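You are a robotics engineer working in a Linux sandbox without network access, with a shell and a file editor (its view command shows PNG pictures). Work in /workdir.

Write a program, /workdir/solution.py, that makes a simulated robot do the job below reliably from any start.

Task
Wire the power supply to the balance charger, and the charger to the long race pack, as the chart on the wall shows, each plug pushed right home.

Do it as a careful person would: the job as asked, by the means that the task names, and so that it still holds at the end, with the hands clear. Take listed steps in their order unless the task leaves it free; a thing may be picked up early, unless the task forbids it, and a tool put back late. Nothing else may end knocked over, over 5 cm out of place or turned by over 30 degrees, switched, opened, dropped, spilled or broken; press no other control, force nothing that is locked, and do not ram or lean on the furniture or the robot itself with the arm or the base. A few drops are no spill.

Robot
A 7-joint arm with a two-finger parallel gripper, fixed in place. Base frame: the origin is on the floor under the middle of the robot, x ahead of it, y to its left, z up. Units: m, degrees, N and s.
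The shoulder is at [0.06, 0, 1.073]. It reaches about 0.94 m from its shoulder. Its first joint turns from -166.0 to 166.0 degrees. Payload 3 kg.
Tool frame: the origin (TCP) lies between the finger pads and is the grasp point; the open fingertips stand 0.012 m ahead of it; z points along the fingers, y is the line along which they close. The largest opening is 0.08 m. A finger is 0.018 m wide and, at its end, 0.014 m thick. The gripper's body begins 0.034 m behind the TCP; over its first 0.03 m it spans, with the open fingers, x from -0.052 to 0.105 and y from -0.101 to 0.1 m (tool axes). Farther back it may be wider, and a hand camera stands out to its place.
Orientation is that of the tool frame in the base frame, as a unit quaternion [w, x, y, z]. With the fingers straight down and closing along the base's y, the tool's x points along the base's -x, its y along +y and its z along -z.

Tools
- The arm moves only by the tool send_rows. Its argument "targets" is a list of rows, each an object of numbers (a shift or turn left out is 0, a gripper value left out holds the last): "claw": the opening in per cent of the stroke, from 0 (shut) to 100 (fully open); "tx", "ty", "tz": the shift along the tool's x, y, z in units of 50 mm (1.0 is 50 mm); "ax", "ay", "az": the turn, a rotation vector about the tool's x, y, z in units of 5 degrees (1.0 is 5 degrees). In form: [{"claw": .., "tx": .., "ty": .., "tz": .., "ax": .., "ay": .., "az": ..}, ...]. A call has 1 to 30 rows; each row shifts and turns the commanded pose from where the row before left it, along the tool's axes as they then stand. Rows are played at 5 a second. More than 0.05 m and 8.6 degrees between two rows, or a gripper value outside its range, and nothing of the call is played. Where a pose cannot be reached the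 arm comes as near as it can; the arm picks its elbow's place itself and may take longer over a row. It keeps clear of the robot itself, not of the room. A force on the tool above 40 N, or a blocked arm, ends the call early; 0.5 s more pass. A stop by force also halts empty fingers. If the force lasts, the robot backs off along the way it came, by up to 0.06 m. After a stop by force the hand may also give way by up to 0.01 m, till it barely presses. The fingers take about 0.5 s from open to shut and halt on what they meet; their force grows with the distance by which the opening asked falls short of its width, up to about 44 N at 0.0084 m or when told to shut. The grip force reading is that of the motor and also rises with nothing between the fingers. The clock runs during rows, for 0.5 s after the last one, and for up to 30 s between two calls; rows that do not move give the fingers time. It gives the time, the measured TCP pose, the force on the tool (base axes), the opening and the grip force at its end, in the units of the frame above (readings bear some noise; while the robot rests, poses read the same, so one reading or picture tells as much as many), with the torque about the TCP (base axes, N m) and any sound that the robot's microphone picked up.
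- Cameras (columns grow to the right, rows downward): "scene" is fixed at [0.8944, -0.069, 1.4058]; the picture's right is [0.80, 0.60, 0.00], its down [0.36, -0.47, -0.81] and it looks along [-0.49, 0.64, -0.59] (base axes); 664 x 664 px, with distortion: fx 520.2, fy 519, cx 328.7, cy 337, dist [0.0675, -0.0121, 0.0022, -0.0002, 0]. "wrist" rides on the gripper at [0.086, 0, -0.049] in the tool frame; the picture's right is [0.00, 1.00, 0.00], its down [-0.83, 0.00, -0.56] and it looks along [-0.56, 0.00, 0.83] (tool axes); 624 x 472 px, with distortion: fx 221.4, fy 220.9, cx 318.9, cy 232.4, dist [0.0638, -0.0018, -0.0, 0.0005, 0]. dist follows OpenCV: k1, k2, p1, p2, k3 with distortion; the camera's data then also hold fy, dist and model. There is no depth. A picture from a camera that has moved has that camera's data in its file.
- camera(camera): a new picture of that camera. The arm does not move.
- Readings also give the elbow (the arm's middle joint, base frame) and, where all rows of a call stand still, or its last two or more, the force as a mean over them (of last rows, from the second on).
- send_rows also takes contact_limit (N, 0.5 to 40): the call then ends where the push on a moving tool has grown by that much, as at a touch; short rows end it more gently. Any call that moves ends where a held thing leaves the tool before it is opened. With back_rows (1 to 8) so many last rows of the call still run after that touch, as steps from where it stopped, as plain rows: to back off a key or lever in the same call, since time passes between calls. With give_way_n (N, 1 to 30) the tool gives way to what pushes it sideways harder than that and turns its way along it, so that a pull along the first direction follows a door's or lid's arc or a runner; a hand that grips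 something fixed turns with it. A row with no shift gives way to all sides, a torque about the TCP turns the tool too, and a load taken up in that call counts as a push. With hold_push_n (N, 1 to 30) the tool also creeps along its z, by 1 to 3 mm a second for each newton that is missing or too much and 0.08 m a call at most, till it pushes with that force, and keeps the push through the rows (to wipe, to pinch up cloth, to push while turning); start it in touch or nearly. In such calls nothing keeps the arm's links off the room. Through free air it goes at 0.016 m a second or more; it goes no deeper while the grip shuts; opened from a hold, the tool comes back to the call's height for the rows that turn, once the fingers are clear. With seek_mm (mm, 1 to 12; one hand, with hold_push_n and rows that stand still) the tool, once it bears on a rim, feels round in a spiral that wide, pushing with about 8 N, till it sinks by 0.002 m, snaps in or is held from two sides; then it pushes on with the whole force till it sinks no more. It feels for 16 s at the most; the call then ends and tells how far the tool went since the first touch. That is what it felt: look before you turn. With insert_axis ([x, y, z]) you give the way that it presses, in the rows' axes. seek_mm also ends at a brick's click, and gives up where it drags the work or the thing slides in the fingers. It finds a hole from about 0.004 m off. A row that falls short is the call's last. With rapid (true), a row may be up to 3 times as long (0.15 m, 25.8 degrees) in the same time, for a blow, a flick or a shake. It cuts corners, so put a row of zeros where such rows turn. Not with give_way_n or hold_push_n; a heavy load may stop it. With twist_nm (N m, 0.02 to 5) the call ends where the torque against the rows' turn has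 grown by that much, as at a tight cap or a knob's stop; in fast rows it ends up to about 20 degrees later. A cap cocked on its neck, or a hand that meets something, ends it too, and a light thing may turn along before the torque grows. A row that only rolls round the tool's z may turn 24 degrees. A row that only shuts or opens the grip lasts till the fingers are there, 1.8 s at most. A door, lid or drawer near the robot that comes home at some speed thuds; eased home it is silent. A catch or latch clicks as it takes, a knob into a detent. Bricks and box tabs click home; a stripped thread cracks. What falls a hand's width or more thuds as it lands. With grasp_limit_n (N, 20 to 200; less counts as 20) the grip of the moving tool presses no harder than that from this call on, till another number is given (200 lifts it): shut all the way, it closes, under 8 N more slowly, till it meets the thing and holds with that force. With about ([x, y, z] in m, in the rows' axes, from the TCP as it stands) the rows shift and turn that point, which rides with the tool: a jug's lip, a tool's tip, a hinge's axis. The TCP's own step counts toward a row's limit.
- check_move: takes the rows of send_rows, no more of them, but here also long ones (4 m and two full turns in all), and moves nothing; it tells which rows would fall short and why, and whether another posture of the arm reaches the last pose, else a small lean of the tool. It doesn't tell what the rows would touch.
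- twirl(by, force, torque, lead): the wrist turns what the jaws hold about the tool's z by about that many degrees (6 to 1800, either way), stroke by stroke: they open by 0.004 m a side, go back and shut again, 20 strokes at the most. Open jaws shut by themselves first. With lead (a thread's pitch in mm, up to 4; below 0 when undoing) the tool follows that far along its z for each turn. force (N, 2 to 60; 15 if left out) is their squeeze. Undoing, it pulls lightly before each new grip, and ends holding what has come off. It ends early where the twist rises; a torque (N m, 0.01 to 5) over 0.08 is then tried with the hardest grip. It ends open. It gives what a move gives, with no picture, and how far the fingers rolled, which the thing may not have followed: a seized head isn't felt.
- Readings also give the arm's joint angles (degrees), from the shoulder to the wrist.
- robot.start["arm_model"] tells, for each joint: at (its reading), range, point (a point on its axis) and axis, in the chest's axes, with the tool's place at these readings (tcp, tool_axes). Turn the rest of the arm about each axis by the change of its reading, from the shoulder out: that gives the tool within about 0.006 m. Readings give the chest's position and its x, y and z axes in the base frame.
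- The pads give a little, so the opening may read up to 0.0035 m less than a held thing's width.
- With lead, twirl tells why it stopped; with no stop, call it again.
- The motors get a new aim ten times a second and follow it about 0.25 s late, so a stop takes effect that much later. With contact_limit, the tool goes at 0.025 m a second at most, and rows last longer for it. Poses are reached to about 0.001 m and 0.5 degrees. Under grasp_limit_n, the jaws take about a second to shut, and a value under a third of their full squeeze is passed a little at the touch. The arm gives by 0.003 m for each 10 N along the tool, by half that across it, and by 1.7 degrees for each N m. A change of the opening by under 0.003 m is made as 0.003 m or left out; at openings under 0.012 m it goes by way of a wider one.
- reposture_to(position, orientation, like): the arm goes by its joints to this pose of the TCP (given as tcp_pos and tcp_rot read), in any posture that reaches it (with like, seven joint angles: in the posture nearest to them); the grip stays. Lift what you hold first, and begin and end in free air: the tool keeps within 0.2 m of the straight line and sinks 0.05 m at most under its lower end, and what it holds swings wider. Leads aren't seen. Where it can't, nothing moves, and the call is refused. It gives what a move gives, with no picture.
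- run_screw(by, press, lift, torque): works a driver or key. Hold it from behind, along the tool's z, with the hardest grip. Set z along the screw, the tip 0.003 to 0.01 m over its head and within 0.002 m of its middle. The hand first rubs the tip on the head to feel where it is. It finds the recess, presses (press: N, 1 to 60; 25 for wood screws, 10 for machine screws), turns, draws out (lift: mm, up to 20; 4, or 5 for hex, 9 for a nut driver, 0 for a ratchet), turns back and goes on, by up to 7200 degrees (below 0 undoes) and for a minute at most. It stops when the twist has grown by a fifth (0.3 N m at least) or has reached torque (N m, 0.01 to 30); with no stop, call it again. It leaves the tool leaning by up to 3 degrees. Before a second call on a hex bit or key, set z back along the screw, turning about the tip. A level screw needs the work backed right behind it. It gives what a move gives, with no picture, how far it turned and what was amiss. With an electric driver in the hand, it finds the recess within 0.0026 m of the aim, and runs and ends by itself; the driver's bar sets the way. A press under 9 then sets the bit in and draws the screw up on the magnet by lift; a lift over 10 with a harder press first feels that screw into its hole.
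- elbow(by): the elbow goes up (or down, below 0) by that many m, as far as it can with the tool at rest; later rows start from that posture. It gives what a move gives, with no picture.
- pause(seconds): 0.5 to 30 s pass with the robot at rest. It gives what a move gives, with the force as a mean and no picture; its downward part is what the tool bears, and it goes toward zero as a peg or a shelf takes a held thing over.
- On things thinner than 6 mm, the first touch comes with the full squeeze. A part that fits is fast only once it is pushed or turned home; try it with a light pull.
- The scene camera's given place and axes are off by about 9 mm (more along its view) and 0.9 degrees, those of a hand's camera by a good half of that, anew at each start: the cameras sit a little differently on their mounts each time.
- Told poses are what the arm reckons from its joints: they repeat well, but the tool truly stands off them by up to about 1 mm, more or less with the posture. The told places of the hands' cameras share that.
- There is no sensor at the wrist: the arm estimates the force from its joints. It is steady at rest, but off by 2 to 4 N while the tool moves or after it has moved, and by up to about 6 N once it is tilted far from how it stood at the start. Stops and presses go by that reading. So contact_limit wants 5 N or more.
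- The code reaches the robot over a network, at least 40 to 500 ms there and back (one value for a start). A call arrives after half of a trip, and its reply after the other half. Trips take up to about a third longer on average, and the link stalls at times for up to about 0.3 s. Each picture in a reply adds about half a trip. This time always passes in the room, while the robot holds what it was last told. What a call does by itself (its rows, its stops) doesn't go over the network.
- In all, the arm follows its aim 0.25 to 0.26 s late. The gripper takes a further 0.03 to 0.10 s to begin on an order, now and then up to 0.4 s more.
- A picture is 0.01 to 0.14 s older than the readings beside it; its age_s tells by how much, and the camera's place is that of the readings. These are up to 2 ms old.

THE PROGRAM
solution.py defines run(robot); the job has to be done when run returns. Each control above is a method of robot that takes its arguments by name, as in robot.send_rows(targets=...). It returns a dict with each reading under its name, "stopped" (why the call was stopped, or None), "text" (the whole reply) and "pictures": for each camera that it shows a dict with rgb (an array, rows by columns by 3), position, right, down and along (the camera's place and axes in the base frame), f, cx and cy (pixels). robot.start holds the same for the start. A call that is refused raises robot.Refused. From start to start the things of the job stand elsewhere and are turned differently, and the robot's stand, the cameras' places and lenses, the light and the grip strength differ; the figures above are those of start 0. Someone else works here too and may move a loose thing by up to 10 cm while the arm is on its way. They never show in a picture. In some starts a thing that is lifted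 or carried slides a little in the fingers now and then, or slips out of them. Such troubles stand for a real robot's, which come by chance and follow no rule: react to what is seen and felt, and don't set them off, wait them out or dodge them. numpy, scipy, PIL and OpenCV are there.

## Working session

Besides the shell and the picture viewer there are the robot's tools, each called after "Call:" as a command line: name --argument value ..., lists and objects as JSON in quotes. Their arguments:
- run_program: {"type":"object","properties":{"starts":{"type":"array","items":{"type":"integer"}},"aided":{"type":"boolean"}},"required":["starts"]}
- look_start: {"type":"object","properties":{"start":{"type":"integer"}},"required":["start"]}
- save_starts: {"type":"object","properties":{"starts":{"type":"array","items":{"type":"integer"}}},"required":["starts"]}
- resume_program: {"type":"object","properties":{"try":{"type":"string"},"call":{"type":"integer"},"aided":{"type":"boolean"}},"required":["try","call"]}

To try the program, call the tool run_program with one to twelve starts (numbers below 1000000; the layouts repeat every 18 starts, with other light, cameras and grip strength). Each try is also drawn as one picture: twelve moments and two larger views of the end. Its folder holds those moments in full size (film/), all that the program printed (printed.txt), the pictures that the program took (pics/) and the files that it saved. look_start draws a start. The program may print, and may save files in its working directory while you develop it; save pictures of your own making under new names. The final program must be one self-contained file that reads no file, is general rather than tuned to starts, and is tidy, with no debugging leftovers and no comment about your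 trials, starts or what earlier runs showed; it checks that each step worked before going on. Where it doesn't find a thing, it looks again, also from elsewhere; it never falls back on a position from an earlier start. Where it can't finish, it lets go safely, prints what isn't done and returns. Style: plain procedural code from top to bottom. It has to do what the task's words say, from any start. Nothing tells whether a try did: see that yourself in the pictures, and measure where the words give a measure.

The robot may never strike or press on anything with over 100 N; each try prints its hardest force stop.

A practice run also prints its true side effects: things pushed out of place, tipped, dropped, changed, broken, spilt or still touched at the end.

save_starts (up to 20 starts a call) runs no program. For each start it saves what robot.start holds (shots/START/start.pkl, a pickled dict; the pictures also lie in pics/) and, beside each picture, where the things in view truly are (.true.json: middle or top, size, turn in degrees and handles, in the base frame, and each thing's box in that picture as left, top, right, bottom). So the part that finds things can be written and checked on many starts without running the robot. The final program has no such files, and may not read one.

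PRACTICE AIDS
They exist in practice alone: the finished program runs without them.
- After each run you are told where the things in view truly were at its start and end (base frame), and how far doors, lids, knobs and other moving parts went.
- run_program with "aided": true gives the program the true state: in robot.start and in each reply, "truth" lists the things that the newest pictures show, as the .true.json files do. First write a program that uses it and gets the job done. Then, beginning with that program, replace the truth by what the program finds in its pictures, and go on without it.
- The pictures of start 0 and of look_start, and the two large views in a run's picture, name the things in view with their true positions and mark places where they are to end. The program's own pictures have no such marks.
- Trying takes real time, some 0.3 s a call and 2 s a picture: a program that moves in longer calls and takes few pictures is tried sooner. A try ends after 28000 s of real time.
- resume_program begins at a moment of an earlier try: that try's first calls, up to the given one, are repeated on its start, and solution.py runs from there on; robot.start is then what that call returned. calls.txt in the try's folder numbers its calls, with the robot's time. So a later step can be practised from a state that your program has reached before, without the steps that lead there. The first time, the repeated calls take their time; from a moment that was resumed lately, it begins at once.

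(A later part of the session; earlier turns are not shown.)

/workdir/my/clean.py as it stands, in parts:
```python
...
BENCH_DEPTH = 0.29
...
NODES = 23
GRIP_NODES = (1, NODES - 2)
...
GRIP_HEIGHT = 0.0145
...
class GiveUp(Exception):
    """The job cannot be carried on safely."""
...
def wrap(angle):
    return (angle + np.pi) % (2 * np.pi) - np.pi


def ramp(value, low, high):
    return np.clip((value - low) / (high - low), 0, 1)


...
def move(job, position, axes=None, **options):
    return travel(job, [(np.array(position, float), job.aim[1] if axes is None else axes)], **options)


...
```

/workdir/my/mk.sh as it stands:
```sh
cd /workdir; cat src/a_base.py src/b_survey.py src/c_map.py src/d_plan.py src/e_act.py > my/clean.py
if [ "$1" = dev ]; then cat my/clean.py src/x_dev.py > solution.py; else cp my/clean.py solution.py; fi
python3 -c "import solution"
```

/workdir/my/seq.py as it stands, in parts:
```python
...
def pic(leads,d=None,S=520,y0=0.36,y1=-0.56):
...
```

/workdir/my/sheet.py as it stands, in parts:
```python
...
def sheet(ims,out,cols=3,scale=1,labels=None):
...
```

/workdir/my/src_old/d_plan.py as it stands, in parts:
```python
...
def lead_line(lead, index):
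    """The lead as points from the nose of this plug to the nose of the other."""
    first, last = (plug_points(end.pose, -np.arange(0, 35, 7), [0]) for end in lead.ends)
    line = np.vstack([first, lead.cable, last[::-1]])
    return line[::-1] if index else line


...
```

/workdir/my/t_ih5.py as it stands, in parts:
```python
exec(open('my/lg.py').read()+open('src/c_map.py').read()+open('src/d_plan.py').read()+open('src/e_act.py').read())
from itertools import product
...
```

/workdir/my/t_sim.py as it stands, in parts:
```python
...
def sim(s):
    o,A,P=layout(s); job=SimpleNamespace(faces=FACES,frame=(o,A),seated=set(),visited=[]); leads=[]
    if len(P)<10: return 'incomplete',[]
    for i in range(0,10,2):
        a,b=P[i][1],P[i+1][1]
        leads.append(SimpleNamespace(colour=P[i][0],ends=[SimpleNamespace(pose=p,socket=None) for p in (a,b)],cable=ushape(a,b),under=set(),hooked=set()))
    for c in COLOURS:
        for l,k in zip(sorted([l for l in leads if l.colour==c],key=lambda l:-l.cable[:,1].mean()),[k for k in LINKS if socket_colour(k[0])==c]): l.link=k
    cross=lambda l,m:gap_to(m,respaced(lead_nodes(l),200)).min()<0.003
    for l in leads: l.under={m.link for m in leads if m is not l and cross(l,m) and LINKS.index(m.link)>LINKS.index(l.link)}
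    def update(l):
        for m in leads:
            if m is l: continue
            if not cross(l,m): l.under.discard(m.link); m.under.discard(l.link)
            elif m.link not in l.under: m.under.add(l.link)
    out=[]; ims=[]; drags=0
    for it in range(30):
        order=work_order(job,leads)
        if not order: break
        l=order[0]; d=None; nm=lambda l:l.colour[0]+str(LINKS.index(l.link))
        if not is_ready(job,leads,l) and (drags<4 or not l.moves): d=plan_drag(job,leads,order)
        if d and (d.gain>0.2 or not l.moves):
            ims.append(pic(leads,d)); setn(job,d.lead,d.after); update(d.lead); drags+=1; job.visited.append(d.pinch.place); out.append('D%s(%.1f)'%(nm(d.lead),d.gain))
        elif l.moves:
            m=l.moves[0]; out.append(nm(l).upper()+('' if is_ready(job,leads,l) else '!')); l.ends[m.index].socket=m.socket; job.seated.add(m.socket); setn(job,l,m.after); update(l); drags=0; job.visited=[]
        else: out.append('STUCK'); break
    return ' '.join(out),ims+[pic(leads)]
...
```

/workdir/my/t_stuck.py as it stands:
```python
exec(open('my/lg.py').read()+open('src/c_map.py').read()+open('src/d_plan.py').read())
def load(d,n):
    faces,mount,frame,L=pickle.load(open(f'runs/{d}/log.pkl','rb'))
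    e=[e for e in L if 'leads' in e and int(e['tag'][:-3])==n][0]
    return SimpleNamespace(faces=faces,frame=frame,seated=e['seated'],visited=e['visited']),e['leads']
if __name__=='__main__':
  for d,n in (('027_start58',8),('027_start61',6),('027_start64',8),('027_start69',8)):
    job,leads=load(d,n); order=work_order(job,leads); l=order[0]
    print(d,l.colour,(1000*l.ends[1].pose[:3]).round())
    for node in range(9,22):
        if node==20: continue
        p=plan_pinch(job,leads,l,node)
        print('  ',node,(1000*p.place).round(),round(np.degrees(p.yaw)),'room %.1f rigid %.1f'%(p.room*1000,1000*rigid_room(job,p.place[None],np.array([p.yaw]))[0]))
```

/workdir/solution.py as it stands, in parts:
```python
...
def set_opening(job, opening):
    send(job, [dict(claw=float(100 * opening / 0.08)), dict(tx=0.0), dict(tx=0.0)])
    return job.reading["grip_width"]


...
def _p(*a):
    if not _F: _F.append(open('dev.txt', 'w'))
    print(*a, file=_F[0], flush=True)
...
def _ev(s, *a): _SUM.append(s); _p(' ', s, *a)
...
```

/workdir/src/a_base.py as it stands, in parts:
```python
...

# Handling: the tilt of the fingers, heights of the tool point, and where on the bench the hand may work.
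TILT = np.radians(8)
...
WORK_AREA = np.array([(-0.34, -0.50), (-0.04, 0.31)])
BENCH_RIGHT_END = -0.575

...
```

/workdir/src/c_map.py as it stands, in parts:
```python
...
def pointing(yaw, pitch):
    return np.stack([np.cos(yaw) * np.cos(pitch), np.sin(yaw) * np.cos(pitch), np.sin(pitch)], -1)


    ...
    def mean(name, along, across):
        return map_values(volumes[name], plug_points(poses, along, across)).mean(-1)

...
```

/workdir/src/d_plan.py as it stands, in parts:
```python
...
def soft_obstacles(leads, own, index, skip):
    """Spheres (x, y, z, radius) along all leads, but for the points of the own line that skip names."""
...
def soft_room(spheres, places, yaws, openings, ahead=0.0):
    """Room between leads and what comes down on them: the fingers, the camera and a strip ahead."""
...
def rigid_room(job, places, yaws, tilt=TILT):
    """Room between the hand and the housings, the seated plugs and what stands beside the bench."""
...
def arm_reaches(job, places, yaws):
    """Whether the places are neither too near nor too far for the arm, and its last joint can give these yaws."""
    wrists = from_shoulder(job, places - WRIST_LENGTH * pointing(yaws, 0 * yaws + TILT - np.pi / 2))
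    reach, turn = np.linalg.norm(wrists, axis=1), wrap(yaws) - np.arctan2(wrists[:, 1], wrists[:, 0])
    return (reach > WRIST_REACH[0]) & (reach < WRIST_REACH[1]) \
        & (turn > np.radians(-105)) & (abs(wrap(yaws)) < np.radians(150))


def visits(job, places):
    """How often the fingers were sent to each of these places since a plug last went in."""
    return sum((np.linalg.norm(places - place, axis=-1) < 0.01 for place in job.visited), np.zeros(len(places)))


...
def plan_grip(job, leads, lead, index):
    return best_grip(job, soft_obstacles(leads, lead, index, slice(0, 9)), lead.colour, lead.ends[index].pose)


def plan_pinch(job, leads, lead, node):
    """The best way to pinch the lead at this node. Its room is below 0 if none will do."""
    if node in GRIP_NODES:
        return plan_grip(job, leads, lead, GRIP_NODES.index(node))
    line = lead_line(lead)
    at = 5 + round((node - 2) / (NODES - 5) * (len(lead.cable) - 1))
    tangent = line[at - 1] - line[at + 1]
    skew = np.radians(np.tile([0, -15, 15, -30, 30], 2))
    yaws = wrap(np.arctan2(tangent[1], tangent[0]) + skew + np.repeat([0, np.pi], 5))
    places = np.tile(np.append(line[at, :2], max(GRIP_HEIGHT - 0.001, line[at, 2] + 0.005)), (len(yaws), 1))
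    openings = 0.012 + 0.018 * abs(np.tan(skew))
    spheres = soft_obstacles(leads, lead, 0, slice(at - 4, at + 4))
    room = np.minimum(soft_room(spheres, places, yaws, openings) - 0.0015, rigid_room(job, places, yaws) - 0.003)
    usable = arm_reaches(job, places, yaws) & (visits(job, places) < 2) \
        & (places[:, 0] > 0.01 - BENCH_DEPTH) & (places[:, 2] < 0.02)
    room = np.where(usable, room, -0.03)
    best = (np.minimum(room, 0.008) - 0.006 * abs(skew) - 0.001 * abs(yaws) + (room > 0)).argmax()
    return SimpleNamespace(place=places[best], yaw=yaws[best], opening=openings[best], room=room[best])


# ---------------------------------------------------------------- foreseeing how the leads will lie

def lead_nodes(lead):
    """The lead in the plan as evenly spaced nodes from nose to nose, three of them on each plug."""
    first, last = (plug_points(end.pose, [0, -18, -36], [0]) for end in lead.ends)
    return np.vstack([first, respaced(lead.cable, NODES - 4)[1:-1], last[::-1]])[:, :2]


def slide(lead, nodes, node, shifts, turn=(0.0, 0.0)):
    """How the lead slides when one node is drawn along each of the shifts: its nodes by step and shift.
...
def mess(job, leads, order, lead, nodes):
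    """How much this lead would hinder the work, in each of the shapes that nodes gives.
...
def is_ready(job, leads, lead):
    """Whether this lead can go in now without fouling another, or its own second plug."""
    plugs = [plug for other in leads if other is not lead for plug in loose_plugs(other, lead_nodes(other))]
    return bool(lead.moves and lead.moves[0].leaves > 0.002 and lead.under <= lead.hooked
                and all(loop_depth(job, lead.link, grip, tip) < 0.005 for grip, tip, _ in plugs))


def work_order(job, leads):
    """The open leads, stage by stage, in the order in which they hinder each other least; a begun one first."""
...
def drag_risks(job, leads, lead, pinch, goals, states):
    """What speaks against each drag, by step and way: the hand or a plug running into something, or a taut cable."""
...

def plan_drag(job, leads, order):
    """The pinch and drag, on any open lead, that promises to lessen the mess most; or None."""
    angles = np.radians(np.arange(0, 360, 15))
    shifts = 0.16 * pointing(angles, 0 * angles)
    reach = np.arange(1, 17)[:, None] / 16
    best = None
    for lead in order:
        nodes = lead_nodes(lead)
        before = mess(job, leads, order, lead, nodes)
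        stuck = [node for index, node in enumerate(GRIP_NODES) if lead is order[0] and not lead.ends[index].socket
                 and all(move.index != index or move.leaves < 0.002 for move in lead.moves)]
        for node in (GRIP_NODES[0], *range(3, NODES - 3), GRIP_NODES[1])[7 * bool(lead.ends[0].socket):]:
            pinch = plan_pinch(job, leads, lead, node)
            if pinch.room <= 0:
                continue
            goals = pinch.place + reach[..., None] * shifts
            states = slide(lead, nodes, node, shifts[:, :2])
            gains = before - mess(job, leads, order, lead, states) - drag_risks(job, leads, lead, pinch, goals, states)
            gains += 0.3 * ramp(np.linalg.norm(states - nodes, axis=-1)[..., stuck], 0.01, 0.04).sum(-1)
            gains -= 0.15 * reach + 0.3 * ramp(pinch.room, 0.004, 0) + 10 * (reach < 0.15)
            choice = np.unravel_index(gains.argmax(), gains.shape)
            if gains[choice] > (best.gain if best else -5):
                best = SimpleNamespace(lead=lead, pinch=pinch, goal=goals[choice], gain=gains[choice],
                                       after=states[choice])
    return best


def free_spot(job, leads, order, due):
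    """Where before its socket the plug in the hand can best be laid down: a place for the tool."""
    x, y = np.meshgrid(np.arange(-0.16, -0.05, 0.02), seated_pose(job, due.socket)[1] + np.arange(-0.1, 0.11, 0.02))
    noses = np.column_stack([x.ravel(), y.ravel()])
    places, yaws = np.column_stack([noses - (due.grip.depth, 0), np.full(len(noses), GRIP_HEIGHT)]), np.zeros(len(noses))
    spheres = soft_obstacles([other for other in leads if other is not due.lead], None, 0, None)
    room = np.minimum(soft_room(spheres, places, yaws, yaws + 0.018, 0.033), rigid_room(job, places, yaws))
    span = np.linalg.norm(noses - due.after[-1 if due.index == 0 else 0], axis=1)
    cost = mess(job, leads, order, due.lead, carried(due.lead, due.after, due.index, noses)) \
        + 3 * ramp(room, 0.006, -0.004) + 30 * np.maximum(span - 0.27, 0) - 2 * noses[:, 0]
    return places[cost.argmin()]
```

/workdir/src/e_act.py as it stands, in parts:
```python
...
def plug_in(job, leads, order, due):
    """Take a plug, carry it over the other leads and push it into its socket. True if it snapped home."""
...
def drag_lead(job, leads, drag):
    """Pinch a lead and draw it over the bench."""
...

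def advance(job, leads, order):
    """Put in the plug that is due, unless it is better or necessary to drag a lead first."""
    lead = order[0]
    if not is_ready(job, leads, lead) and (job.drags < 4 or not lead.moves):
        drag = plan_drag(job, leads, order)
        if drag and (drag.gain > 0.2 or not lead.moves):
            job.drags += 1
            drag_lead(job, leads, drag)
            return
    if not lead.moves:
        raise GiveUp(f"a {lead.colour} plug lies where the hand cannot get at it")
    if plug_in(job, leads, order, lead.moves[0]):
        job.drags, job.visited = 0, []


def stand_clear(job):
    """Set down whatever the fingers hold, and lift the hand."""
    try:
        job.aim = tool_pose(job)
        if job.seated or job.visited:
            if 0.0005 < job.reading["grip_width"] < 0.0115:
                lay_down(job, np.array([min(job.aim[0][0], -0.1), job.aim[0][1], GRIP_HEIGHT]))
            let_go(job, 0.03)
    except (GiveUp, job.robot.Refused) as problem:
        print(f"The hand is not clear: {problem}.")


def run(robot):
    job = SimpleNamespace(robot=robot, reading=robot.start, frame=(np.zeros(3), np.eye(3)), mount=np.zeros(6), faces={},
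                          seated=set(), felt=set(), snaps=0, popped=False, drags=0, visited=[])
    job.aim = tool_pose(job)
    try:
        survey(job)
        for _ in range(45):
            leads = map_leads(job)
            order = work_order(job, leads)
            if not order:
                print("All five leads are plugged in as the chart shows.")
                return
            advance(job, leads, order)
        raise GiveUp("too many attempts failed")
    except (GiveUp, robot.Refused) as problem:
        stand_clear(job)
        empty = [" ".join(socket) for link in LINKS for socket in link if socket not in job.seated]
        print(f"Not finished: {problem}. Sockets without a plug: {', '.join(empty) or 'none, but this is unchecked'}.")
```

```bash
cd /workdir && cp -r src my/src_027 && python3 - <<'EOF'
import re
p='src/d_plan.py'; s=open(p).read()
old=s[s.index('def plan_pinch'):s.index('# ---------------------------------------------------------------- foreseeing')]
new='''def plan_pinch(job, leads, lead, node):
    """The best way to pinch the lead at this node. Its room is below 0 if none will do.

    In a narrow place the fingers come down off centre, with one of them close beside the cable.
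    """
    if node in GRIP_NODES:
        return plan_grip(job, leads, lead, GRIP_NODES.index(node))
    line = lead_line(lead)
    at = 5 + round((node - 2) / (NODES - 5) * (len(lead.cable) - 1))
    tangent = line[at - 1] - line[at + 1]
    skew, flip, aside = (grid.ravel() for grid in np.meshgrid(np.radians([0, -15, 15, -30, 30]), (0, np.pi),
                                                              (0, -0.003, 0.003)))
    yaws = wrap(np.arctan2(tangent[1], tangent[0]) + skew + flip)
    places = np.append(line[at, :2], max(GRIP_HEIGHT - 0.001, line[at, 2] + 0.005)) \\
        + aside[:, None] * pointing(yaws + np.pi / 2, 0 * yaws)
    openings = 0.012 + 0.018 * abs(np.tan(skew))
    spheres = soft_obstacles(leads, lead, 0, slice(at - 4, at + 4))
    room = np.min([soft_room(spheres, places, yaws, openings) - 0.0015, rigid_room(job, places, yaws) - 0.003,
                   np.where(aside, 0.001, 1)], axis=0)
    usable = arm_reaches(job, places, yaws) & (visits(job, places) < 2) \\
        & (places[:, 0] > 0.01 - BENCH_DEPTH) & (places[:, 2] < 0.02)
    room = np.where(usable, room, -0.03)
    best = (np.minimum(room, 0.008) - 0.006 * abs(skew) - 0.001 * abs(yaws) + (room > 0)).argmax()
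    return SimpleNamespace(place=places[best], yaw=yaws[best], opening=openings[best], room=room[best])


'''
s=s.replace(old,new)
old=s[s.index('def plan_drag'):s.index('def free_spot')]
new='''def plan_drag(job, leads, order, least_gain, urgent=False):
    """The pinch and drag, on any open lead, that promises to lessen the mess most; or None.

    An urgent drag has to shift a plug of the lead that is due, even if the fingers brush another cable.
    """
    angles = np.radians(np.arange(0, 360, 15))
    shifts = 0.16 * pointing(angles, 0 * angles)
    reach = np.arange(1, 17)[:, None] / 16
    best = None
    for lead in order[:1] if urgent else order:
        nodes = lead_nodes(lead)
        before = mess(job, leads, order, lead, nodes)
        stuck = [node for index, node in enumerate(GRIP_NODES) if lead is order[0] and not lead.ends[index].socket
                 and all(move.index != index or move.leaves < 0.002 for move in lead.moves)]
        for node in (GRIP_NODES[0], *range(3, NODES - 3), GRIP_NODES[1])[7 * bool(lead.ends[0].socket):]:
            pinch = plan_pinch(job, leads, lead, node)
            if pinch.room <= (-0.005 if urgent else 0):
                continue
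            goals = pinch.place + reach[..., None] * shifts
            states = slide(lead, nodes, node, shifts[:, :2])
            freed = ramp(np.linalg.norm(states - nodes, axis=-1)[..., stuck], 0.01, 0.04).sum(-1)
            gains = before - mess(job, leads, order, lead, states) - drag_risks(job, leads, lead, pinch, goals, states)
            gains += (3 if urgent else 0.3) * freed - 0.15 * reach - 10 * (reach < 0.15) \\
                - 75 * max(0.004 - pinch.room, 0)
            choice = np.unravel_index(gains.argmax(), gains.shape)
            if gains[choice] > (best.gain if best else least_gain):
                best = SimpleNamespace(lead=lead, pinch=pinch, goal=goals[choice], gain=gains[choice],
                                       after=states[choice])
    return best


def choose_drag(job, leads, order):
    """The drag that it is better or necessary to make before the next plug; or None."""
    if not order[0].moves and job.drags < 16:
        return plan_drag(job, leads, order, 0.2) or plan_drag(job, leads, order, 0.2, urgent=True) \\
            or plan_drag(job, leads, order, -5)
    return plan_drag(job, leads, order, 0.2) if job.drags < 4 and not is_ready(job, leads, order[0]) else None


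'''
s=s.replace(old,new); open(p,'w').write(s)
p='src/e_act.py'; s=open(p).read()
old=s[s.index('def advance'):s.index('def stand_clear')]
new='''def advance(job, leads, order):
    """Put in the plug that is due, unless a lead has to be dragged first."""
    drag = choose_drag(job, leads, order)
    if drag:
        job.drags += 1
        drag_lead(job, leads, drag)
    elif not order[0].moves:
        raise GiveUp(f"a {order[0].colour} plug lies where the hand cannot get at it")
    elif plug_in(job, leads, order, order[0].moves[0]):
        job.drags, job.visited = 0, []


'''
s=s.replace(old,new); open(p,'w').write(s)
EOF
cat > my/t_st2.py <<'EOF'
exec(open('my/t_stuck.py').read().split("if __name__")[0]); exec(open('my/seq.py').read().split('\n',1)[1].split("if __name__")[0])
ims=[];labs=[]
for a in sys.argv[1].split():
    d,n=a.split(':'); job,leads=load(d,int(n)); job.drags=0; order=work_order(job,leads); t=time.time()
    g=choose_drag(job,leads,order); print(a,g and (g.lead.colour,(g.pinch.place*1000).round(),round(g.pinch.room*1000,1),(g.goal*1000).round(),round(g.gain,2)),round(time.time()-t))
    ims.append(pic(leads,g,**eval('dict(%s)'%sys.argv[2]))); labs.append(a)
sheet(ims,'my/z.png',max(1,1500//ims[0].shape[1]),1,labs)
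EOF
python3 my/t_st2.py "027_start58:8 027_start61:6 027_start64:8 027_start69:8" "y0=0.30,y1=-0.08,S=950"
```

```text
027_start58:8 ('red', array([-68., 139.,  14.]), np.float64(1.0), array([-126.,  154.,   14.]), np.float64(1.26)) 6
027_start61:6 ('black', array([-271., -205.,   14.]), np.float64(9.8), array([-323., -175.,   14.]), np.float64(1.14)) 6
027_start64:8 ('red', array([-163.,   79.,   14.]), np.float64(-4.9), array([-123.,  148.,   14.]), np.float64(2.73)) 4
027_start69:8 ('black', array([-278., -357.,   14.]), np.float64(16.2), array([-313., -418.,   14.]), np.float64(0.39)) 7
```

View /workdir/my/z.png

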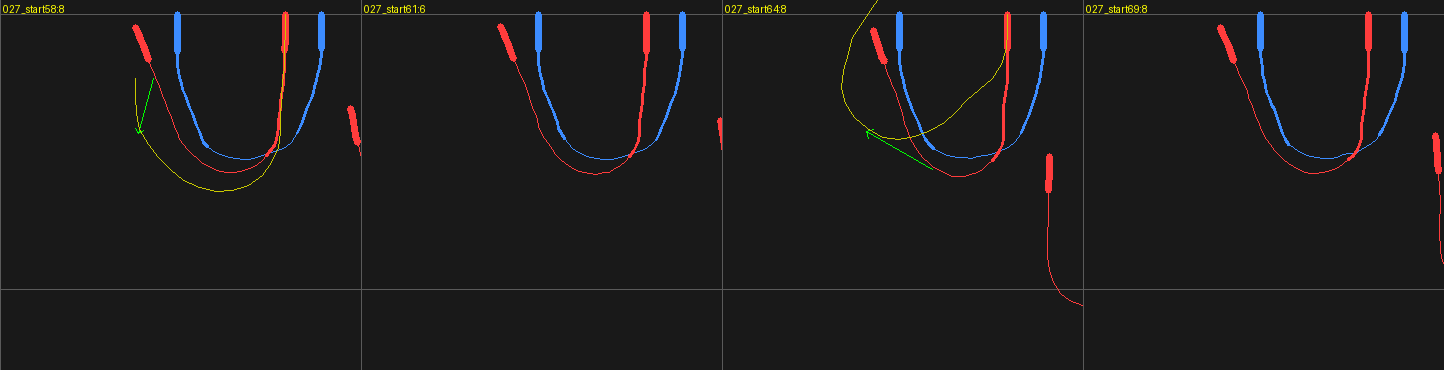

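```bash
cd /workdir && python3 - <<'EOF'
p='src/d_plan.py'; s=open(p).read()
old='''        total += abs(grip[..., 1] - middle) + 40 * np.maximum(0.06 - BENCH_DEPTH - grip[..., 0], 0) \\
            + 40 * np.maximum(abs(grip[..., 1] - WORK_AREA[:, 1].mean()) - np.ptp(WORK_AREA[:, 1]) / 2, 0)
'''
new='''        total += abs(grip[..., 1] - middle) + 40 * abs(grip - np.clip(grip, *PLUG_AREA)).sum(-1)
'''
assert old in s; s=s.replace(old,new); open(p,'w').write(s)
p='src/a_base.py'; s=open(p).read()
old='''BENCH_RIGHT_END'''
s=s.replace(old,'PLUG_AREA = np.array([(-0.23, -0.50), (-0.055, 0.31)])\n'+old,1)
s=s.replace("# Handling: the tilt of the fingers, heights of the tool point, and where on the bench the hand may work.","# Handling: the tilt of the fingers, heights of the tool point, where the hand may work and where plugs should lie.")
open(p,'w').write(s)
EOF
sed -i 's/g=choose_drag(job,leads,order)/g=plan_drag(job,leads,order,0.2,True) if len(sys.argv)>3 else choose_drag(job,leads,order)/' my/t_st2.py
python3 my/t_st2.py "027_start58:8 027_start61:6 027_start64:8 027_start69:8 027_start58:9 027_start61:7 027_start64:9 027_start69:9" "y0=0.30,y1=-0.08,S=950" u
```

```text
027_start58:8 ('red', array([-68., 139.,  14.]), np.float64(1.0), array([-126.,  154.,   14.]), np.float64(4.95)) 1
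027_start61:6 ('red', array([-67., 134.,  14.]), np.float64(-2.8), array([-125.,  149.,   14.]), np.float64(4.97)) 1
027_start64:8 ('red', array([-163.,   79.,   14.]), np.float64(-4.9), array([-199.,   43.,   14.]), np.float64(2.91)) 0
027_start69:8 ('red', array([-69., 136.,  14.]), np.float64(-1.2), array([-127.,  151.,   14.]), np.float64(4.91)) 1
027_start58:9 ('red', array([-69., 137.,  14.]), np.float64(0.8), array([-127.,  153.,   14.]), np.float64(4.98)) 1
027_start61:7 ('red', array([-101.,  121.,   14.]), np.float64(-1.6), array([-179.,  166.,   14.]), np.float64(5.02)) 1
027_start64:9 ('red', array([-163.,   80.,   14.]), np.float64(-5.0), array([-163.,  -80.,   14.]), np.float64(3.01)) 0
027_start69:9 ('red', array([-101.,  122.,   14.]), np.float64(-1.3), array([-170.,  162.,   14.]), np.float64(4.85)) 1
```

View /workdir/my/z.png

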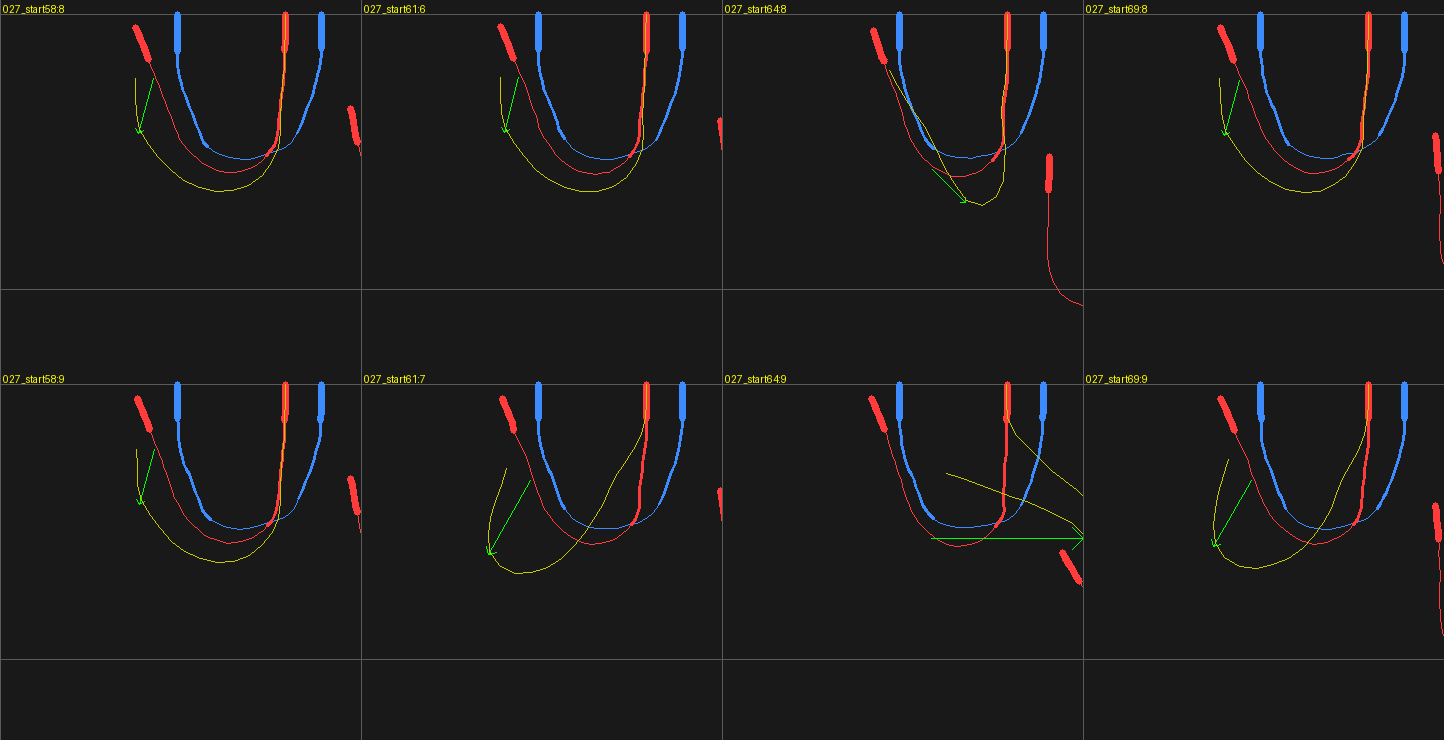

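```bash
cd /workdir && sed -i 's/(-0.005 if urgent else 0)/(-0.004 if urgent else 0)/' src/d_plan.py && sed -i 's/for _ in range(45):/for _ in range(60):/' src/e_act.py && python3 - <<'EOF'
p='my/t_sim.py'; s=open(p).read()
s=s.replace("        if not is_ready(job,leads,l) and (drags<4 or not l.moves): d=plan_drag(job,leads,order)\n        if d and (d.gain>0.2 or not l.moves):","        job.drags=drags; d=choose_drag(job,leads,order)\n        if d:")
open(p,'w').write(s)
EOF
(OMP_NUM_THREADS=1 python3 my/t_sim.py "range(0,9)" my/z.png > my/o1.txt 2>&1 &) ; OMP_NUM_THREADS=1 python3 my/t_sim.py "range(9,18)" my/z2.png > my/o2.txt 2>&1; sleep 20; cat my/o1.txt my/o2.txt
```

```text
0 R0 R0 Dw3(2.2) Db1(0.7) B1 B1 Dw3(1.0) R2 R2 B4 B4 W3 W3 21s
1 Dr2(2.6) Db4(2.5) Db1(0.3) R0 R0 Dr2(1.3) B1 B1 W3 W3 B4 B4 Dr2(1.4) R2 R2 33s
2 Dr2(2.3) Dr2(2.7) B1 B1 R0 R0 W3 W3 R2 R2 B4 B4 21s
3 B1 B1 R0 R0 Dw3(3.8) W3 W3 R2 R2 Db4(2.0) B4 B4 11s
4 Db1(3.0) Dr2(1.2) B1 B1 R0 R0 Dw3(0.8) B4! Dr2(1.3) Db4(0.7) Dw3(0.4) B4 W3 W3 R2 R2 33s
5 B1 B1 R0 R0 Dw3(0.9) R2 R2 Dw3(1.1) B4 B4 W3 W3 7s
6 Db1(2.4) R0 R0 Dr2(1.5) Db1(0.6) B1 B1 Db4(0.6) W3 W3 R2 R2 B4 B4 24s
7 B1 B1 R0 R0 Dw3(3.7) Db4(1.5) R2 R2 Dw3(0.9) W3 W3 B4 B4 15s
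8 Dr2(1.3) R0 R0 Dr2(0.7) Db1(0.4) B1 B1 W3 W3 B4 B4 R2 R2 20s
9 B1 B1 R0 R0 Db4(1.4) Dw3(0.7) Dr2(0.5) W3 W3 Dr2(0.8) R2 R2 B4 B4 19s
10 Db1(1.2) Dr2(0.7) B1 B1 R0 R0 W3 W3 R2 R2 B4 B4 21s
11 Db1(3.2) Db4(2.1) Dr0(1.1) Dr2(0.4) B1 B1 Dr0(0.6) R0 R0 W3 W3 R2 R2 B4 B4 49s
12 Dr2(0.7) B1 B1 R0 R0 Dw3(2.3) R2 R2 B4 B4 Dw3(0.7) W3 W3 15s
13 Dr2(2.0) Dr2(1.1) B1 B1 R0 R0 Dw3(0.5) B4 B4 W3 W3 R2 R2 17s
14 Dr2(1.4) B1 B1 R0 R0 Dw3(2.2) Db4(1.2) R2 R2 W3 W3 B4 B4 17s
15 B1 B1 R0 R0 Db4(0.8) W3 W3 R2 R2 B4 B4 8s
16 Db1(5.4) Dr2(0.4) B1 B1 R0 R0 B4 B4 W3 W3 R2 R2 17s
17 Dw3(2.1) Db4(0.7) Dr2(0.6) B1 B1 R0 R0 W3 W3 R2 R2 B4 B4 28s
```

```bash
cd /workdir && cat > src/y_fault.py <<'EOF'

# ---- fault injection (development only)
import os
_S = int(os.environ.get('X', 0))
_N = dict(carry=0, seat=0)
_sv = survey
def survey(job):
    rng = np.random.default_rng(int(1e6 * abs(job.reading['pictures']['scene']['position'][0])))
    _N.update(drops={int(rng.integers(1, 7)): rng.uniform(0, 1), int(rng.integers(7, 13)): rng.uniform(0, 1)},
              pulls=(4 if rng.random() < 0.5 else int(rng.integers(1, 5)), int(rng.integers(6, 12))), quit=rng.random() < 0.3)
    _p('FAULTS', _N); _sv(job)
_tr = travel
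def travel(job, poses, *a, **k):
    if len(poses) == 3 and abs(poses[2][0][0] + 0.06) < 1e-9:
        _N['carry'] += 1
        if _N['carry'] in _N['drops']:
            u = _N['drops'][_N['carry']]
            _tr(job, poses[:2] + [((1 - u) * poses[1][0] + u * poses[2][0], poses[2][1])], *a, **k)
            set_opening(job, 0.02); set_opening(job, 0); _ev('FAULTDROP')
    return _tr(job, poses, *a, **k)
_ls = leave_socket
def leave_socket(job):
    _N['seat'] += 1
    if _N['seat'] in _N['pulls']:
        move(job, job.aim[0] - (0.02, 0, 0), step=0.003); _ev('FAULTPULL')
    _ls(job)
_ph = push_home
def push_home(job, *a):
    if _N['quit'] and len(job.seated) == 9 and _N['seat'] > 11:
        _ev('FAULTQUIT'); raise GiveUp('test')
    return _ph(job, *a)
EOF
sh my/mk.sh dev; cat src/y_fault.py >> solution.py; python3 -c "import solution"
```

```text
(no output)
```

Call:
run_program --starts '[58,61,69,73,74,77,78,82]' --aided true

```text
start 58: the program ran to its end; ended at 1252 s after 586 calls; force stops 0; side effects: charge black lead is still touched; picture: runs/028_start58/film.png
truly, at the start (base frame, m): red charging lead middle [0.416, 0.511, 0.753]; red lead plug middle [0.516, 0.566, 0.755], turned -83.0 degrees; red lead plug middle [0.526, 0.482, 0.755], turned -83.0 degrees; black charging lead middle [0.438, 0.408, 0.753]; black lead plug middle [0.55, 0.388, 0.755], turned -122.0 degrees; black lead plug middle [0.506, 0.316, 0.755], turned -122.0 degrees; red charging lead middle [0.388, 0.17, 0.753]; red lead plug middle [0.484, 0.232, 0.755], turned -79.0 degrees; red lead plug middle [0.5, 0.149, 0.755], turned -79.0 degrees; white charging lead middle [0.379, 0.066, 0.753]; white lead plug middle [0.474, 0.112,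 0.755], turned -90.0 degrees; white lead plug middle [0.489, 0.028, 0.755], turned -87.0 degrees; black charging lead middle [0.37, 0.044, 0.753]; black lead plug middle [0.483, 0.062, 0.755], turned -102.0 degrees; black lead plug middle [0.463, -0.02, 0.755], turned -103.0 degrees; teal club t-shirt middle [0.463, -0.393, 0.798], its own corners (two of the hem, then the upper outer ends) [[0.471, -0.487, 0.757], [0.444, -0.383, 0.756], [0.592, -0.473, 0.766], [0.403, -0.462, 0.755]], the middle of its top edge [0.495, -0.282, 0.758], 12% lying open
truly, at the end (base frame, m): red charging lead middle [0.484, 0.379, 0.773]; red lead plug middle [0.583, 0.455, 0.792], turned -90.0 degrees; red lead plug middle [0.583, 0.302, 0.792], turned -90.0 degrees; black charging lead middle [0.485, 0.34, 0.771]; black lead plug middle [0.583, 0.415, 0.792], turned -90.0 degrees; black lead plug middle [0.583, 0.264, 0.792], turned -90.0 degrees; red charging lead middle [0.374, 0.173, 0.753]; red lead plug middle [0.484, 0.232, 0.755], turned -75.0 degrees; red lead plug middle [0.469, 0.161, 0.755], turned -69.0 degrees; white charging lead middle [0.478, 0.022, 0.796]; white lead plug middle [0.567, 0.104, 0.757], turned -69.0 degrees; white lead plug middle [0.58, -0.04, 0.792], turned -90.0 degrees; black charging lead middle [0.501, 0.051, 0.793]; black lead plug middle [0.581, 0.158, 0.792], turned -89.0 degrees; black lead plug middle [0.583, -0.084, 0.792], turned -95.0 degrees
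The hand is not clear: a cable holds the hand.
Not finished: a cable holds the hand. Sockets without a plug: charger OUT +, pack +, charger BAL.

start 61: the program ran to its end; ended at 1420 s after 631 calls; force stops 0; side effects: none; picture: runs/028_start61/film.png
truly, at the start (base frame, m): red charging lead middle [0.126, 0.64, 0.753]; red lead plug middle [0.151, 0.752, 0.755], turned -34.0 degrees; red lead plug middle [0.22, 0.704, 0.755], turned -34.0 degrees; black charging lead middle [0.219, 0.514, 0.753]; black lead plug middle [0.273, 0.614, 0.755], turned -50.0 degrees; black lead plug middle [0.327, 0.549, 0.755], turned -50.0 degrees; red charging lead middle [0.357, 0.381, 0.753]; red lead plug middle [0.388, 0.491, 0.755], turned -37.0 degrees; red lead plug middle [0.455, 0.44, 0.755], turned -37.0 degrees; white charging lead middle [0.549, 0.295, 0.753]; white lead plug middle [0.561, 0.399, 0.755], turned -30.0 degrees; white lead plug middle [0.634, 0.357, 0.755], turned -30.0 degrees; black charging lead middle [0.398, 0.26, 0.752]; black lead plug middle [0.481, 0.338, 0.755], turned -69.0 degrees; black lead plug middle [0.512, 0.259, 0.755], turned -69.0 degrees
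truly, at the end (base frame, m): red charging lead middle [0.287, 0.611, 0.773]; black charging lead middle [0.315, 0.583, 0.772]; red charging lead middle [0.489, 0.419, 0.771]; red lead plug middle [0.486, 0.551, 0.792], turned -45.0 degrees; red lead plug middle [0.621, 0.416, 0.792], turned -45.0 degrees; white charging lead middle [0.483, 0.381, 0.766]; white lead plug middle [0.538, 0.495, 0.792], turned -45.0 degrees; white lead plug middle [0.597, 0.348, 0.757], turned -75.0 degrees; black charging lead middle [0.544, 0.382, 0.773]; black lead plug middle [0.513, 0.524, 0.792], turned -45.0 degrees; black lead plug middle [0.685, 0.352, 0.792], turned -45.0 degrees; laundry basket middle [0.827, 0.071, 0.795], turned 45.0 degrees; teal club t-shirt middle [0.817, 0.049, 0.798], its own corners (two of the hem, then the upper outer ends) [[0.889, -0.012, 0.757], [0.796, 0.043, 0.756], [0.965, 0.084, 0.766], [0.824, -0.042, 0.755]], the middle of its top edge [0.762, 0.15, 0.758], 12% lying open; grey practice wheel middle [0.997, 0.283, 0.762], turned -75.0 degrees
Not finished: test. Sockets without a plug: pack BAL.

start 69: the program ran to its end; ended at 1836 s after 814 calls; force stops 0; side effects: none; picture: runs/028_start69/film.png
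truly, at the start (base frame, m): red charging lead middle [-0.09, 0.624, 0.752]; red lead plug middle [-0.008, 0.703, 0.755], turned -68.0 degrees; red lead plug middle [0.024, 0.625, 0.755], turned -68.0 degrees; black charging lead middle [0.096, 0.611, 0.753]; black lead plug middle [0.191, 0.673, 0.755], turned -79.0 degrees; black lead plug middle [0.208, 0.59, 0.755], turned -79.0 degrees; red charging lead middle [0.243, 0.439, 0.753]; red lead plug middle [0.276, 0.548, 0.755], turned -39.0 degrees; red lead plug middle [0.342, 0.496, 0.755], turned -39.0 degrees; white charging lead middle [0.348, 0.309, 0.753]; white lead plug middle [0.375, 0.417, 0.755], turned -36.0 degrees; white lead plug middle [0.442, 0.367, 0.755], turned -36.0 degrees; black charging lead middle [0.303, 0.216, 0.752]; black lead plug middle [0.347, 0.32, 0.756], turned -45.0 degrees; black lead plug middle [0.408, 0.262, 0.755], turned -45.0 degrees
truly, at the end (base frame, m): red charging lead middle [0.146, 0.611, 0.773]; red lead plug middle [0.162, 0.734, 0.792], turned -45.0 degrees; red lead plug middle [0.27, 0.626, 0.792], turned -45.0 degrees; black charging lead middle [0.173, 0.583, 0.772]; black lead plug middle [0.19, 0.706, 0.792], turned -45.0 degrees; black lead plug middle [0.297, 0.599, 0.792], turned -45.0 degrees; red charging lead middle [0.346, 0.419, 0.772]; red lead plug middle [0.345, 0.551, 0.792], turned -45.0 degrees; red lead plug middle [0.48, 0.416, 0.792], turned -45.0 degrees; white charging lead middle [0.389, 0.37, 0.771]; white lead plug middle [0.396, 0.495, 0.791], turned -45.0 degrees; white lead plug middle [0.509, 0.382, 0.792], turned -46.0 degrees; black charging lead middle [0.4, 0.38, 0.78]; black lead plug middle [0.372, 0.524, 0.792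], turned -45.0 degrees; black lead plug middle [0.543, 0.353, 0.792], turned -45.0 degrees
All five leads are plugged in as the chart shows.

start 73: the program ran to its end; ended at 1688 s after 755 calls; force stops 1, the hardest at 40 N; side effects: none; picture: runs/028_start73/film.png
truly, at the start (base frame, m): red charging lead middle [-0.045, 0.617, 0.753]; red lead plug middle [0.035, 0.697, 0.755], turned -67.0 degrees; red lead plug middle [0.068, 0.62, 0.755], turned -67.0 degrees; black charging lead middle [0.045, 0.514, 0.752]; black lead plug middle [0.134, 0.586, 0.755], turned -73.0 degrees; black lead plug middle [0.159, 0.505, 0.755], turned -73.0 degrees; red charging lead middle [0.177, 0.516, 0.756]; red lead plug middle [0.174, 0.634, 0.755], turned -51.0 degrees; red lead plug middle [0.227, 0.569, 0.755], turned -51.0 degrees; white charging lead middle [0.386, 0.27, 0.753]; white lead plug middle [0.39, 0.381, 0.755], turned -24.0 degrees; white lead plug middle [0.466, 0.346, 0.755], turned -24.0 degrees; black charging lead middle [0.483, 0.224, 0.753]; black lead plug middle [0.534, 0.326, 0.755], turned -48.0 degrees; black lead plug middle [0.59, 0.263, 0.755], turned -48.0 degrees
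truly, at the end (base frame, m): red charging lead middle [0.146, 0.611, 0.773]; red lead plug middle [0.162, 0.734, 0.792], turned -45.0 degrees; red lead plug middle [0.27, 0.626, 0.792], turned -45.0 degrees; black charging lead middle [0.174, 0.583, 0.772]; black lead plug middle [0.19, 0.706, 0.792], turned -45.0 degrees; black lead plug middle [0.297, 0.599, 0.792], turned -45.0 degrees; red charging lead middle [0.366, 0.41, 0.782]; red lead plug middle [0.345, 0.551, 0.792], turned -45.0 degrees; red lead plug middle [0.48, 0.416, 0.792], turned -45.0 degrees; white charging lead middle [0.387, 0.371, 0.77]; white lead plug middle [0.396, 0.495, 0.792], turned -45.0 degrees; white lead plug middle [0.509, 0.382, 0.792], turned -45.0 degrees; black charging lead middle [0.4, 0.382, 0.78]; black lead plug middle [0.372, 0.524, 0.792], turned -45.0 degrees; black lead plug middle [0.543, 0.353, 0.792], turned -45.0 degrees
All five leads are plugged in as the chart shows.

start 74: the program ran to its end; ended at 1475 s after 647 calls; force stops 0; side effects: none; picture: runs/028_start74/film.png
truly, at the start (base frame, m): red charging lead middle [0.023, 0.589, 0.752]; red lead plug middle [0.116, 0.655, 0.755], turned -76.0 degrees; red lead plug middle [0.136, 0.573, 0.755], turned -76.0 degrees; black charging lead middle [0.162, 0.523, 0.753]; black lead plug middle [0.262, 0.578, 0.755], turned -83.0 degrees; black lead plug middle [0.272, 0.495, 0.755], turned -83.0 degrees; red charging lead middle [0.293, 0.501, 0.756]; red lead plug middle [0.318, 0.617, 0.755], turned -64.0 degrees; red lead plug middle [0.355, 0.541, 0.755], turned -64.0 degrees; white charging lead middle [0.352, 0.307, 0.753]; white lead plug middle [0.447, 0.363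, 0.755], turned -82.0 degrees; white lead plug middle [0.459, 0.28, 0.755], turned -82.0 degrees; black charging lead middle [0.517, 0.209, 0.753]; black lead plug middle [0.612, 0.273, 0.755], turned -77.0 degrees; black lead plug middle [0.63, 0.191, 0.755], turned -77.0 degrees
truly, at the end (base frame, m): red charging lead middle [0.252, 0.575, 0.773]; red lead plug middle [0.268, 0.699, 0.792], turned -45.0 degrees; red lead plug middle [0.376, 0.591, 0.792], turned -45.0 degrees; black charging lead middle [0.282, 0.546, 0.77]; black lead plug middle [0.296, 0.671, 0.792], turned -45.0 degrees; black lead plug middle [0.403, 0.564, 0.792], turned -45.0 degrees; red charging lead middle [0.472, 0.375, 0.782]; red lead plug middle [0.451, 0.516, 0.792], turned -45.0 degrees; red lead plug middle [0.586, 0.381, 0.792], turned -45.0 degrees; white charging lead middle [0.492, 0.337, 0.771]; white lead plug middle [0.502, 0.46, 0.792], turned -45.0 degrees; white lead plug middle [0.615, 0.347, 0.792], turned -45.0 degrees; black charging lead middle [0.505, 0.345, 0.78]; black lead plug middle [0.478, 0.489, 0.792], turned -45.0 degrees; black lead plug middle [0.649, 0.317, 0.792], turned -45.0 degrees
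All five leads are plugged in as the chart shows.

start 77: the program ran to its end; ended at 1843 s after 806 calls; force stops 0; side effects: none; picture: runs/028_start77/film.png
truly, at the start (base frame, m): red charging lead middle [0.047, 0.565, 0.752]; red lead plug middle [0.102, 0.665, 0.755], turned -51.0 degrees; red lead plug middle [0.155, 0.6, 0.755], turned -51.0 degrees; black charging lead middle [0.156, 0.478, 0.752]; black lead plug middle [0.236, 0.559, 0.755], turned -66.0 degrees; black lead plug middle [0.27, 0.482, 0.755], turned -66.0 degrees; red charging lead middle [0.307, 0.386, 0.753]; red lead plug middle [0.38, 0.474, 0.755], turned -62.0 degrees; red lead plug middle [0.42, 0.4, 0.755], turned -62.0 degrees; white charging lead middle [0.425, 0.278, 0.755]; white lead plug middle [0.483, 0.361, 0.755], turned -48.0 degrees; white lead plug middle [0.539, 0.298, 0.755], turned -48.0 degrees; black charging lead middle [0.415, 0.169, 0.752]; black lead plug middle [0.41, 0.283, 0.755], turned -19.0 degrees; black lead plug middle [0.49, 0.255, 0.755], turned -19.0 degrees
truly, at the end (base frame, m): red charging lead middle [0.248, 0.582, 0.775]; red lead plug middle [0.268, 0.699, 0.792], turned -45.0 degrees; red lead plug middle [0.376, 0.591, 0.792], turned -45.0 degrees; black charging lead middle [0.28, 0.548, 0.771]; black lead plug middle [0.296, 0.671, 0.792], turned -45.0 degrees; black lead plug middle [0.403, 0.564, 0.792], turned -45.0 degrees; red lead plug middle [0.451, 0.516, 0.792], turned -45.0 degrees; red lead plug middle [0.586, 0.381, 0.792], turned -45.0 degrees; white lead plug middle [0.502, 0.46, 0.792], turned -45.0 degrees; white lead plug middle [0.615, 0.347, 0.792], turned -45.0 degrees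; black lead plug middle [0.478, 0.489, 0.792], turned -45.0 degrees; black lead plug middle [0.649, 0.317, 0.792], turned -45.0 degrees
All five leads are plugged in as the chart shows.

start 78: the program ran to its end; ended at 2062 s after 883 calls; force stops 0; side effects: none; picture: runs/028_start78/film.png
truly, at the start (base frame, m): red charging lead middle [0.014, 0.643, 0.753]; red lead plug middle [0.089, 0.729, 0.755], turned -63.0 degrees; red lead plug middle [0.127, 0.655, 0.755], turned -63.0 degrees; black charging lead middle [0.208, 0.563, 0.753]; black lead plug middle [0.253, 0.668, 0.755], turned -45.0 degrees; black lead plug middle [0.313, 0.608, 0.755], turned -45.0 degrees; red charging lead middle [0.236, 0.473, 0.753]; red lead plug middle [0.247, 0.577, 0.755], turned -18.0 degrees; red lead plug middle [0.327, 0.551, 0.755], turned -18.0 degrees; white charging lead middle [0.248, 0.377, 0.752]; white lead plug middle [0.31, 0.469, 0.755], turned -56.0 degrees; white lead plug middle [0.357, 0.399, 0.755], turned -56.0 degrees; black charging lead middle [0.4, 0.274, 0.753]; black lead plug middle [0.45, 0.377, 0.755], turned -47.0 degrees; black lead plug middle [0.507, 0.315, 0.755], turned -47.0 degrees
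truly, at the end (base frame, m): red charging lead middle [0.147, 0.681, 0.771]; red lead plug middle [0.162, 0.805, 0.792], turned -45.0 degrees; red lead plug middle [0.27, 0.697, 0.792], turned -45.0 degrees; black charging lead middle [0.171, 0.655, 0.773]; black lead plug middle [0.19, 0.777, 0.792], turned -45.0 degrees; black lead plug middle [0.297, 0.67, 0.792], turned -45.0 degrees; red charging lead middle [0.338, 0.447, 0.764]; red lead plug middle [0.287, 0.571, 0.755], turned -3.0 degrees; red lead plug middle [0.48, 0.487, 0.792], turned -45.0 degrees; white charging lead middle [0.386, 0.442, 0.771]; white lead plug middle [0.396, 0.566, 0.792], turned -45.0 degrees; white lead plug middle [0.509, 0.453, 0.792], turned -45.0 degrees; black charging lead middle [0.4, 0.453, 0.776]; black lead plug middle [0.372, 0.595, 0.792], turned -45.0 degrees; black lead plug middle [0.543, 0.423, 0.792], turned -45.0 degrees
Not finished: test. Sockets without a plug: charger OUT +.

start 82: the program ran to its end; ended at 1988 s after 927 calls; force stops 1, the hardest at 40 N; side effects: none; picture: runs/028_start82/film.png
truly, at the start (base frame, m): red charging lead middle [0.065, 0.674, 0.753]; red lead plug middle [0.07, 0.787, 0.755], turned -24.0 degrees; red lead plug middle [0.147, 0.753, 0.755], turned -24.0 degrees; black charging lead middle [0.187, 0.588, 0.753]; black lead plug middle [0.231, 0.693, 0.755], turned -44.0 degrees; black lead plug middle [0.291, 0.634, 0.755], turned -44.0 degrees; red charging lead middle [0.226, 0.442, 0.754]; red lead plug middle [0.268, 0.552, 0.755], turned -39.0 degrees; red lead plug middle [0.317, 0.496, 0.755], turned -36.0 degrees; white charging lead middle [0.276, 0.375, 0.753]; white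 lead plug middle [0.344, 0.452, 0.755], turned -64.0 degrees; white lead plug middle [0.39, 0.392, 0.755], turned -63.0 degrees; black charging lead middle [0.492, 0.212, 0.753]; black lead plug middle [0.519, 0.323, 0.755], turned -35.0 degrees; black lead plug middle [0.588, 0.274, 0.755], turned -35.0 degrees; teal club t-shirt middle [0.711, 0.084, 0.798], its own corners (two of the hem, then the upper outer ends) [[0.783, 0.024, 0.757], [0.69, 0.078, 0.756], [0.859, 0.119, 0.766], [0.718, -0.007, 0.755]], the middle of its top edge [0.656, 0.186, 0.758], 12% lying open
truly, at the end (base frame, m): red charging lead middle [0.182, 0.645, 0.772]; red lead plug middle [0.197, 0.77, 0.792], turned -45.0 degrees; red lead plug middle [0.305, 0.662, 0.792], turned -45.0 degrees; black charging lead middle [0.209, 0.619, 0.771]; black lead plug middle [0.225, 0.741, 0.792], turned -45.0 degrees; black lead plug middle [0.332, 0.635, 0.792], turned -45.0 degrees; red charging lead middle [0.379, 0.454, 0.777]; red lead plug middle [0.38, 0.587, 0.792], turned -45.0 degrees; white charging lead middle [0.422, 0.407, 0.772]; black charging lead middle [0.436, 0.417, 0.776]; black lead plug middle [0.407, 0.56, 0.792], turned -45.0 degrees
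All five leads are plugged in as the chart shows.
```

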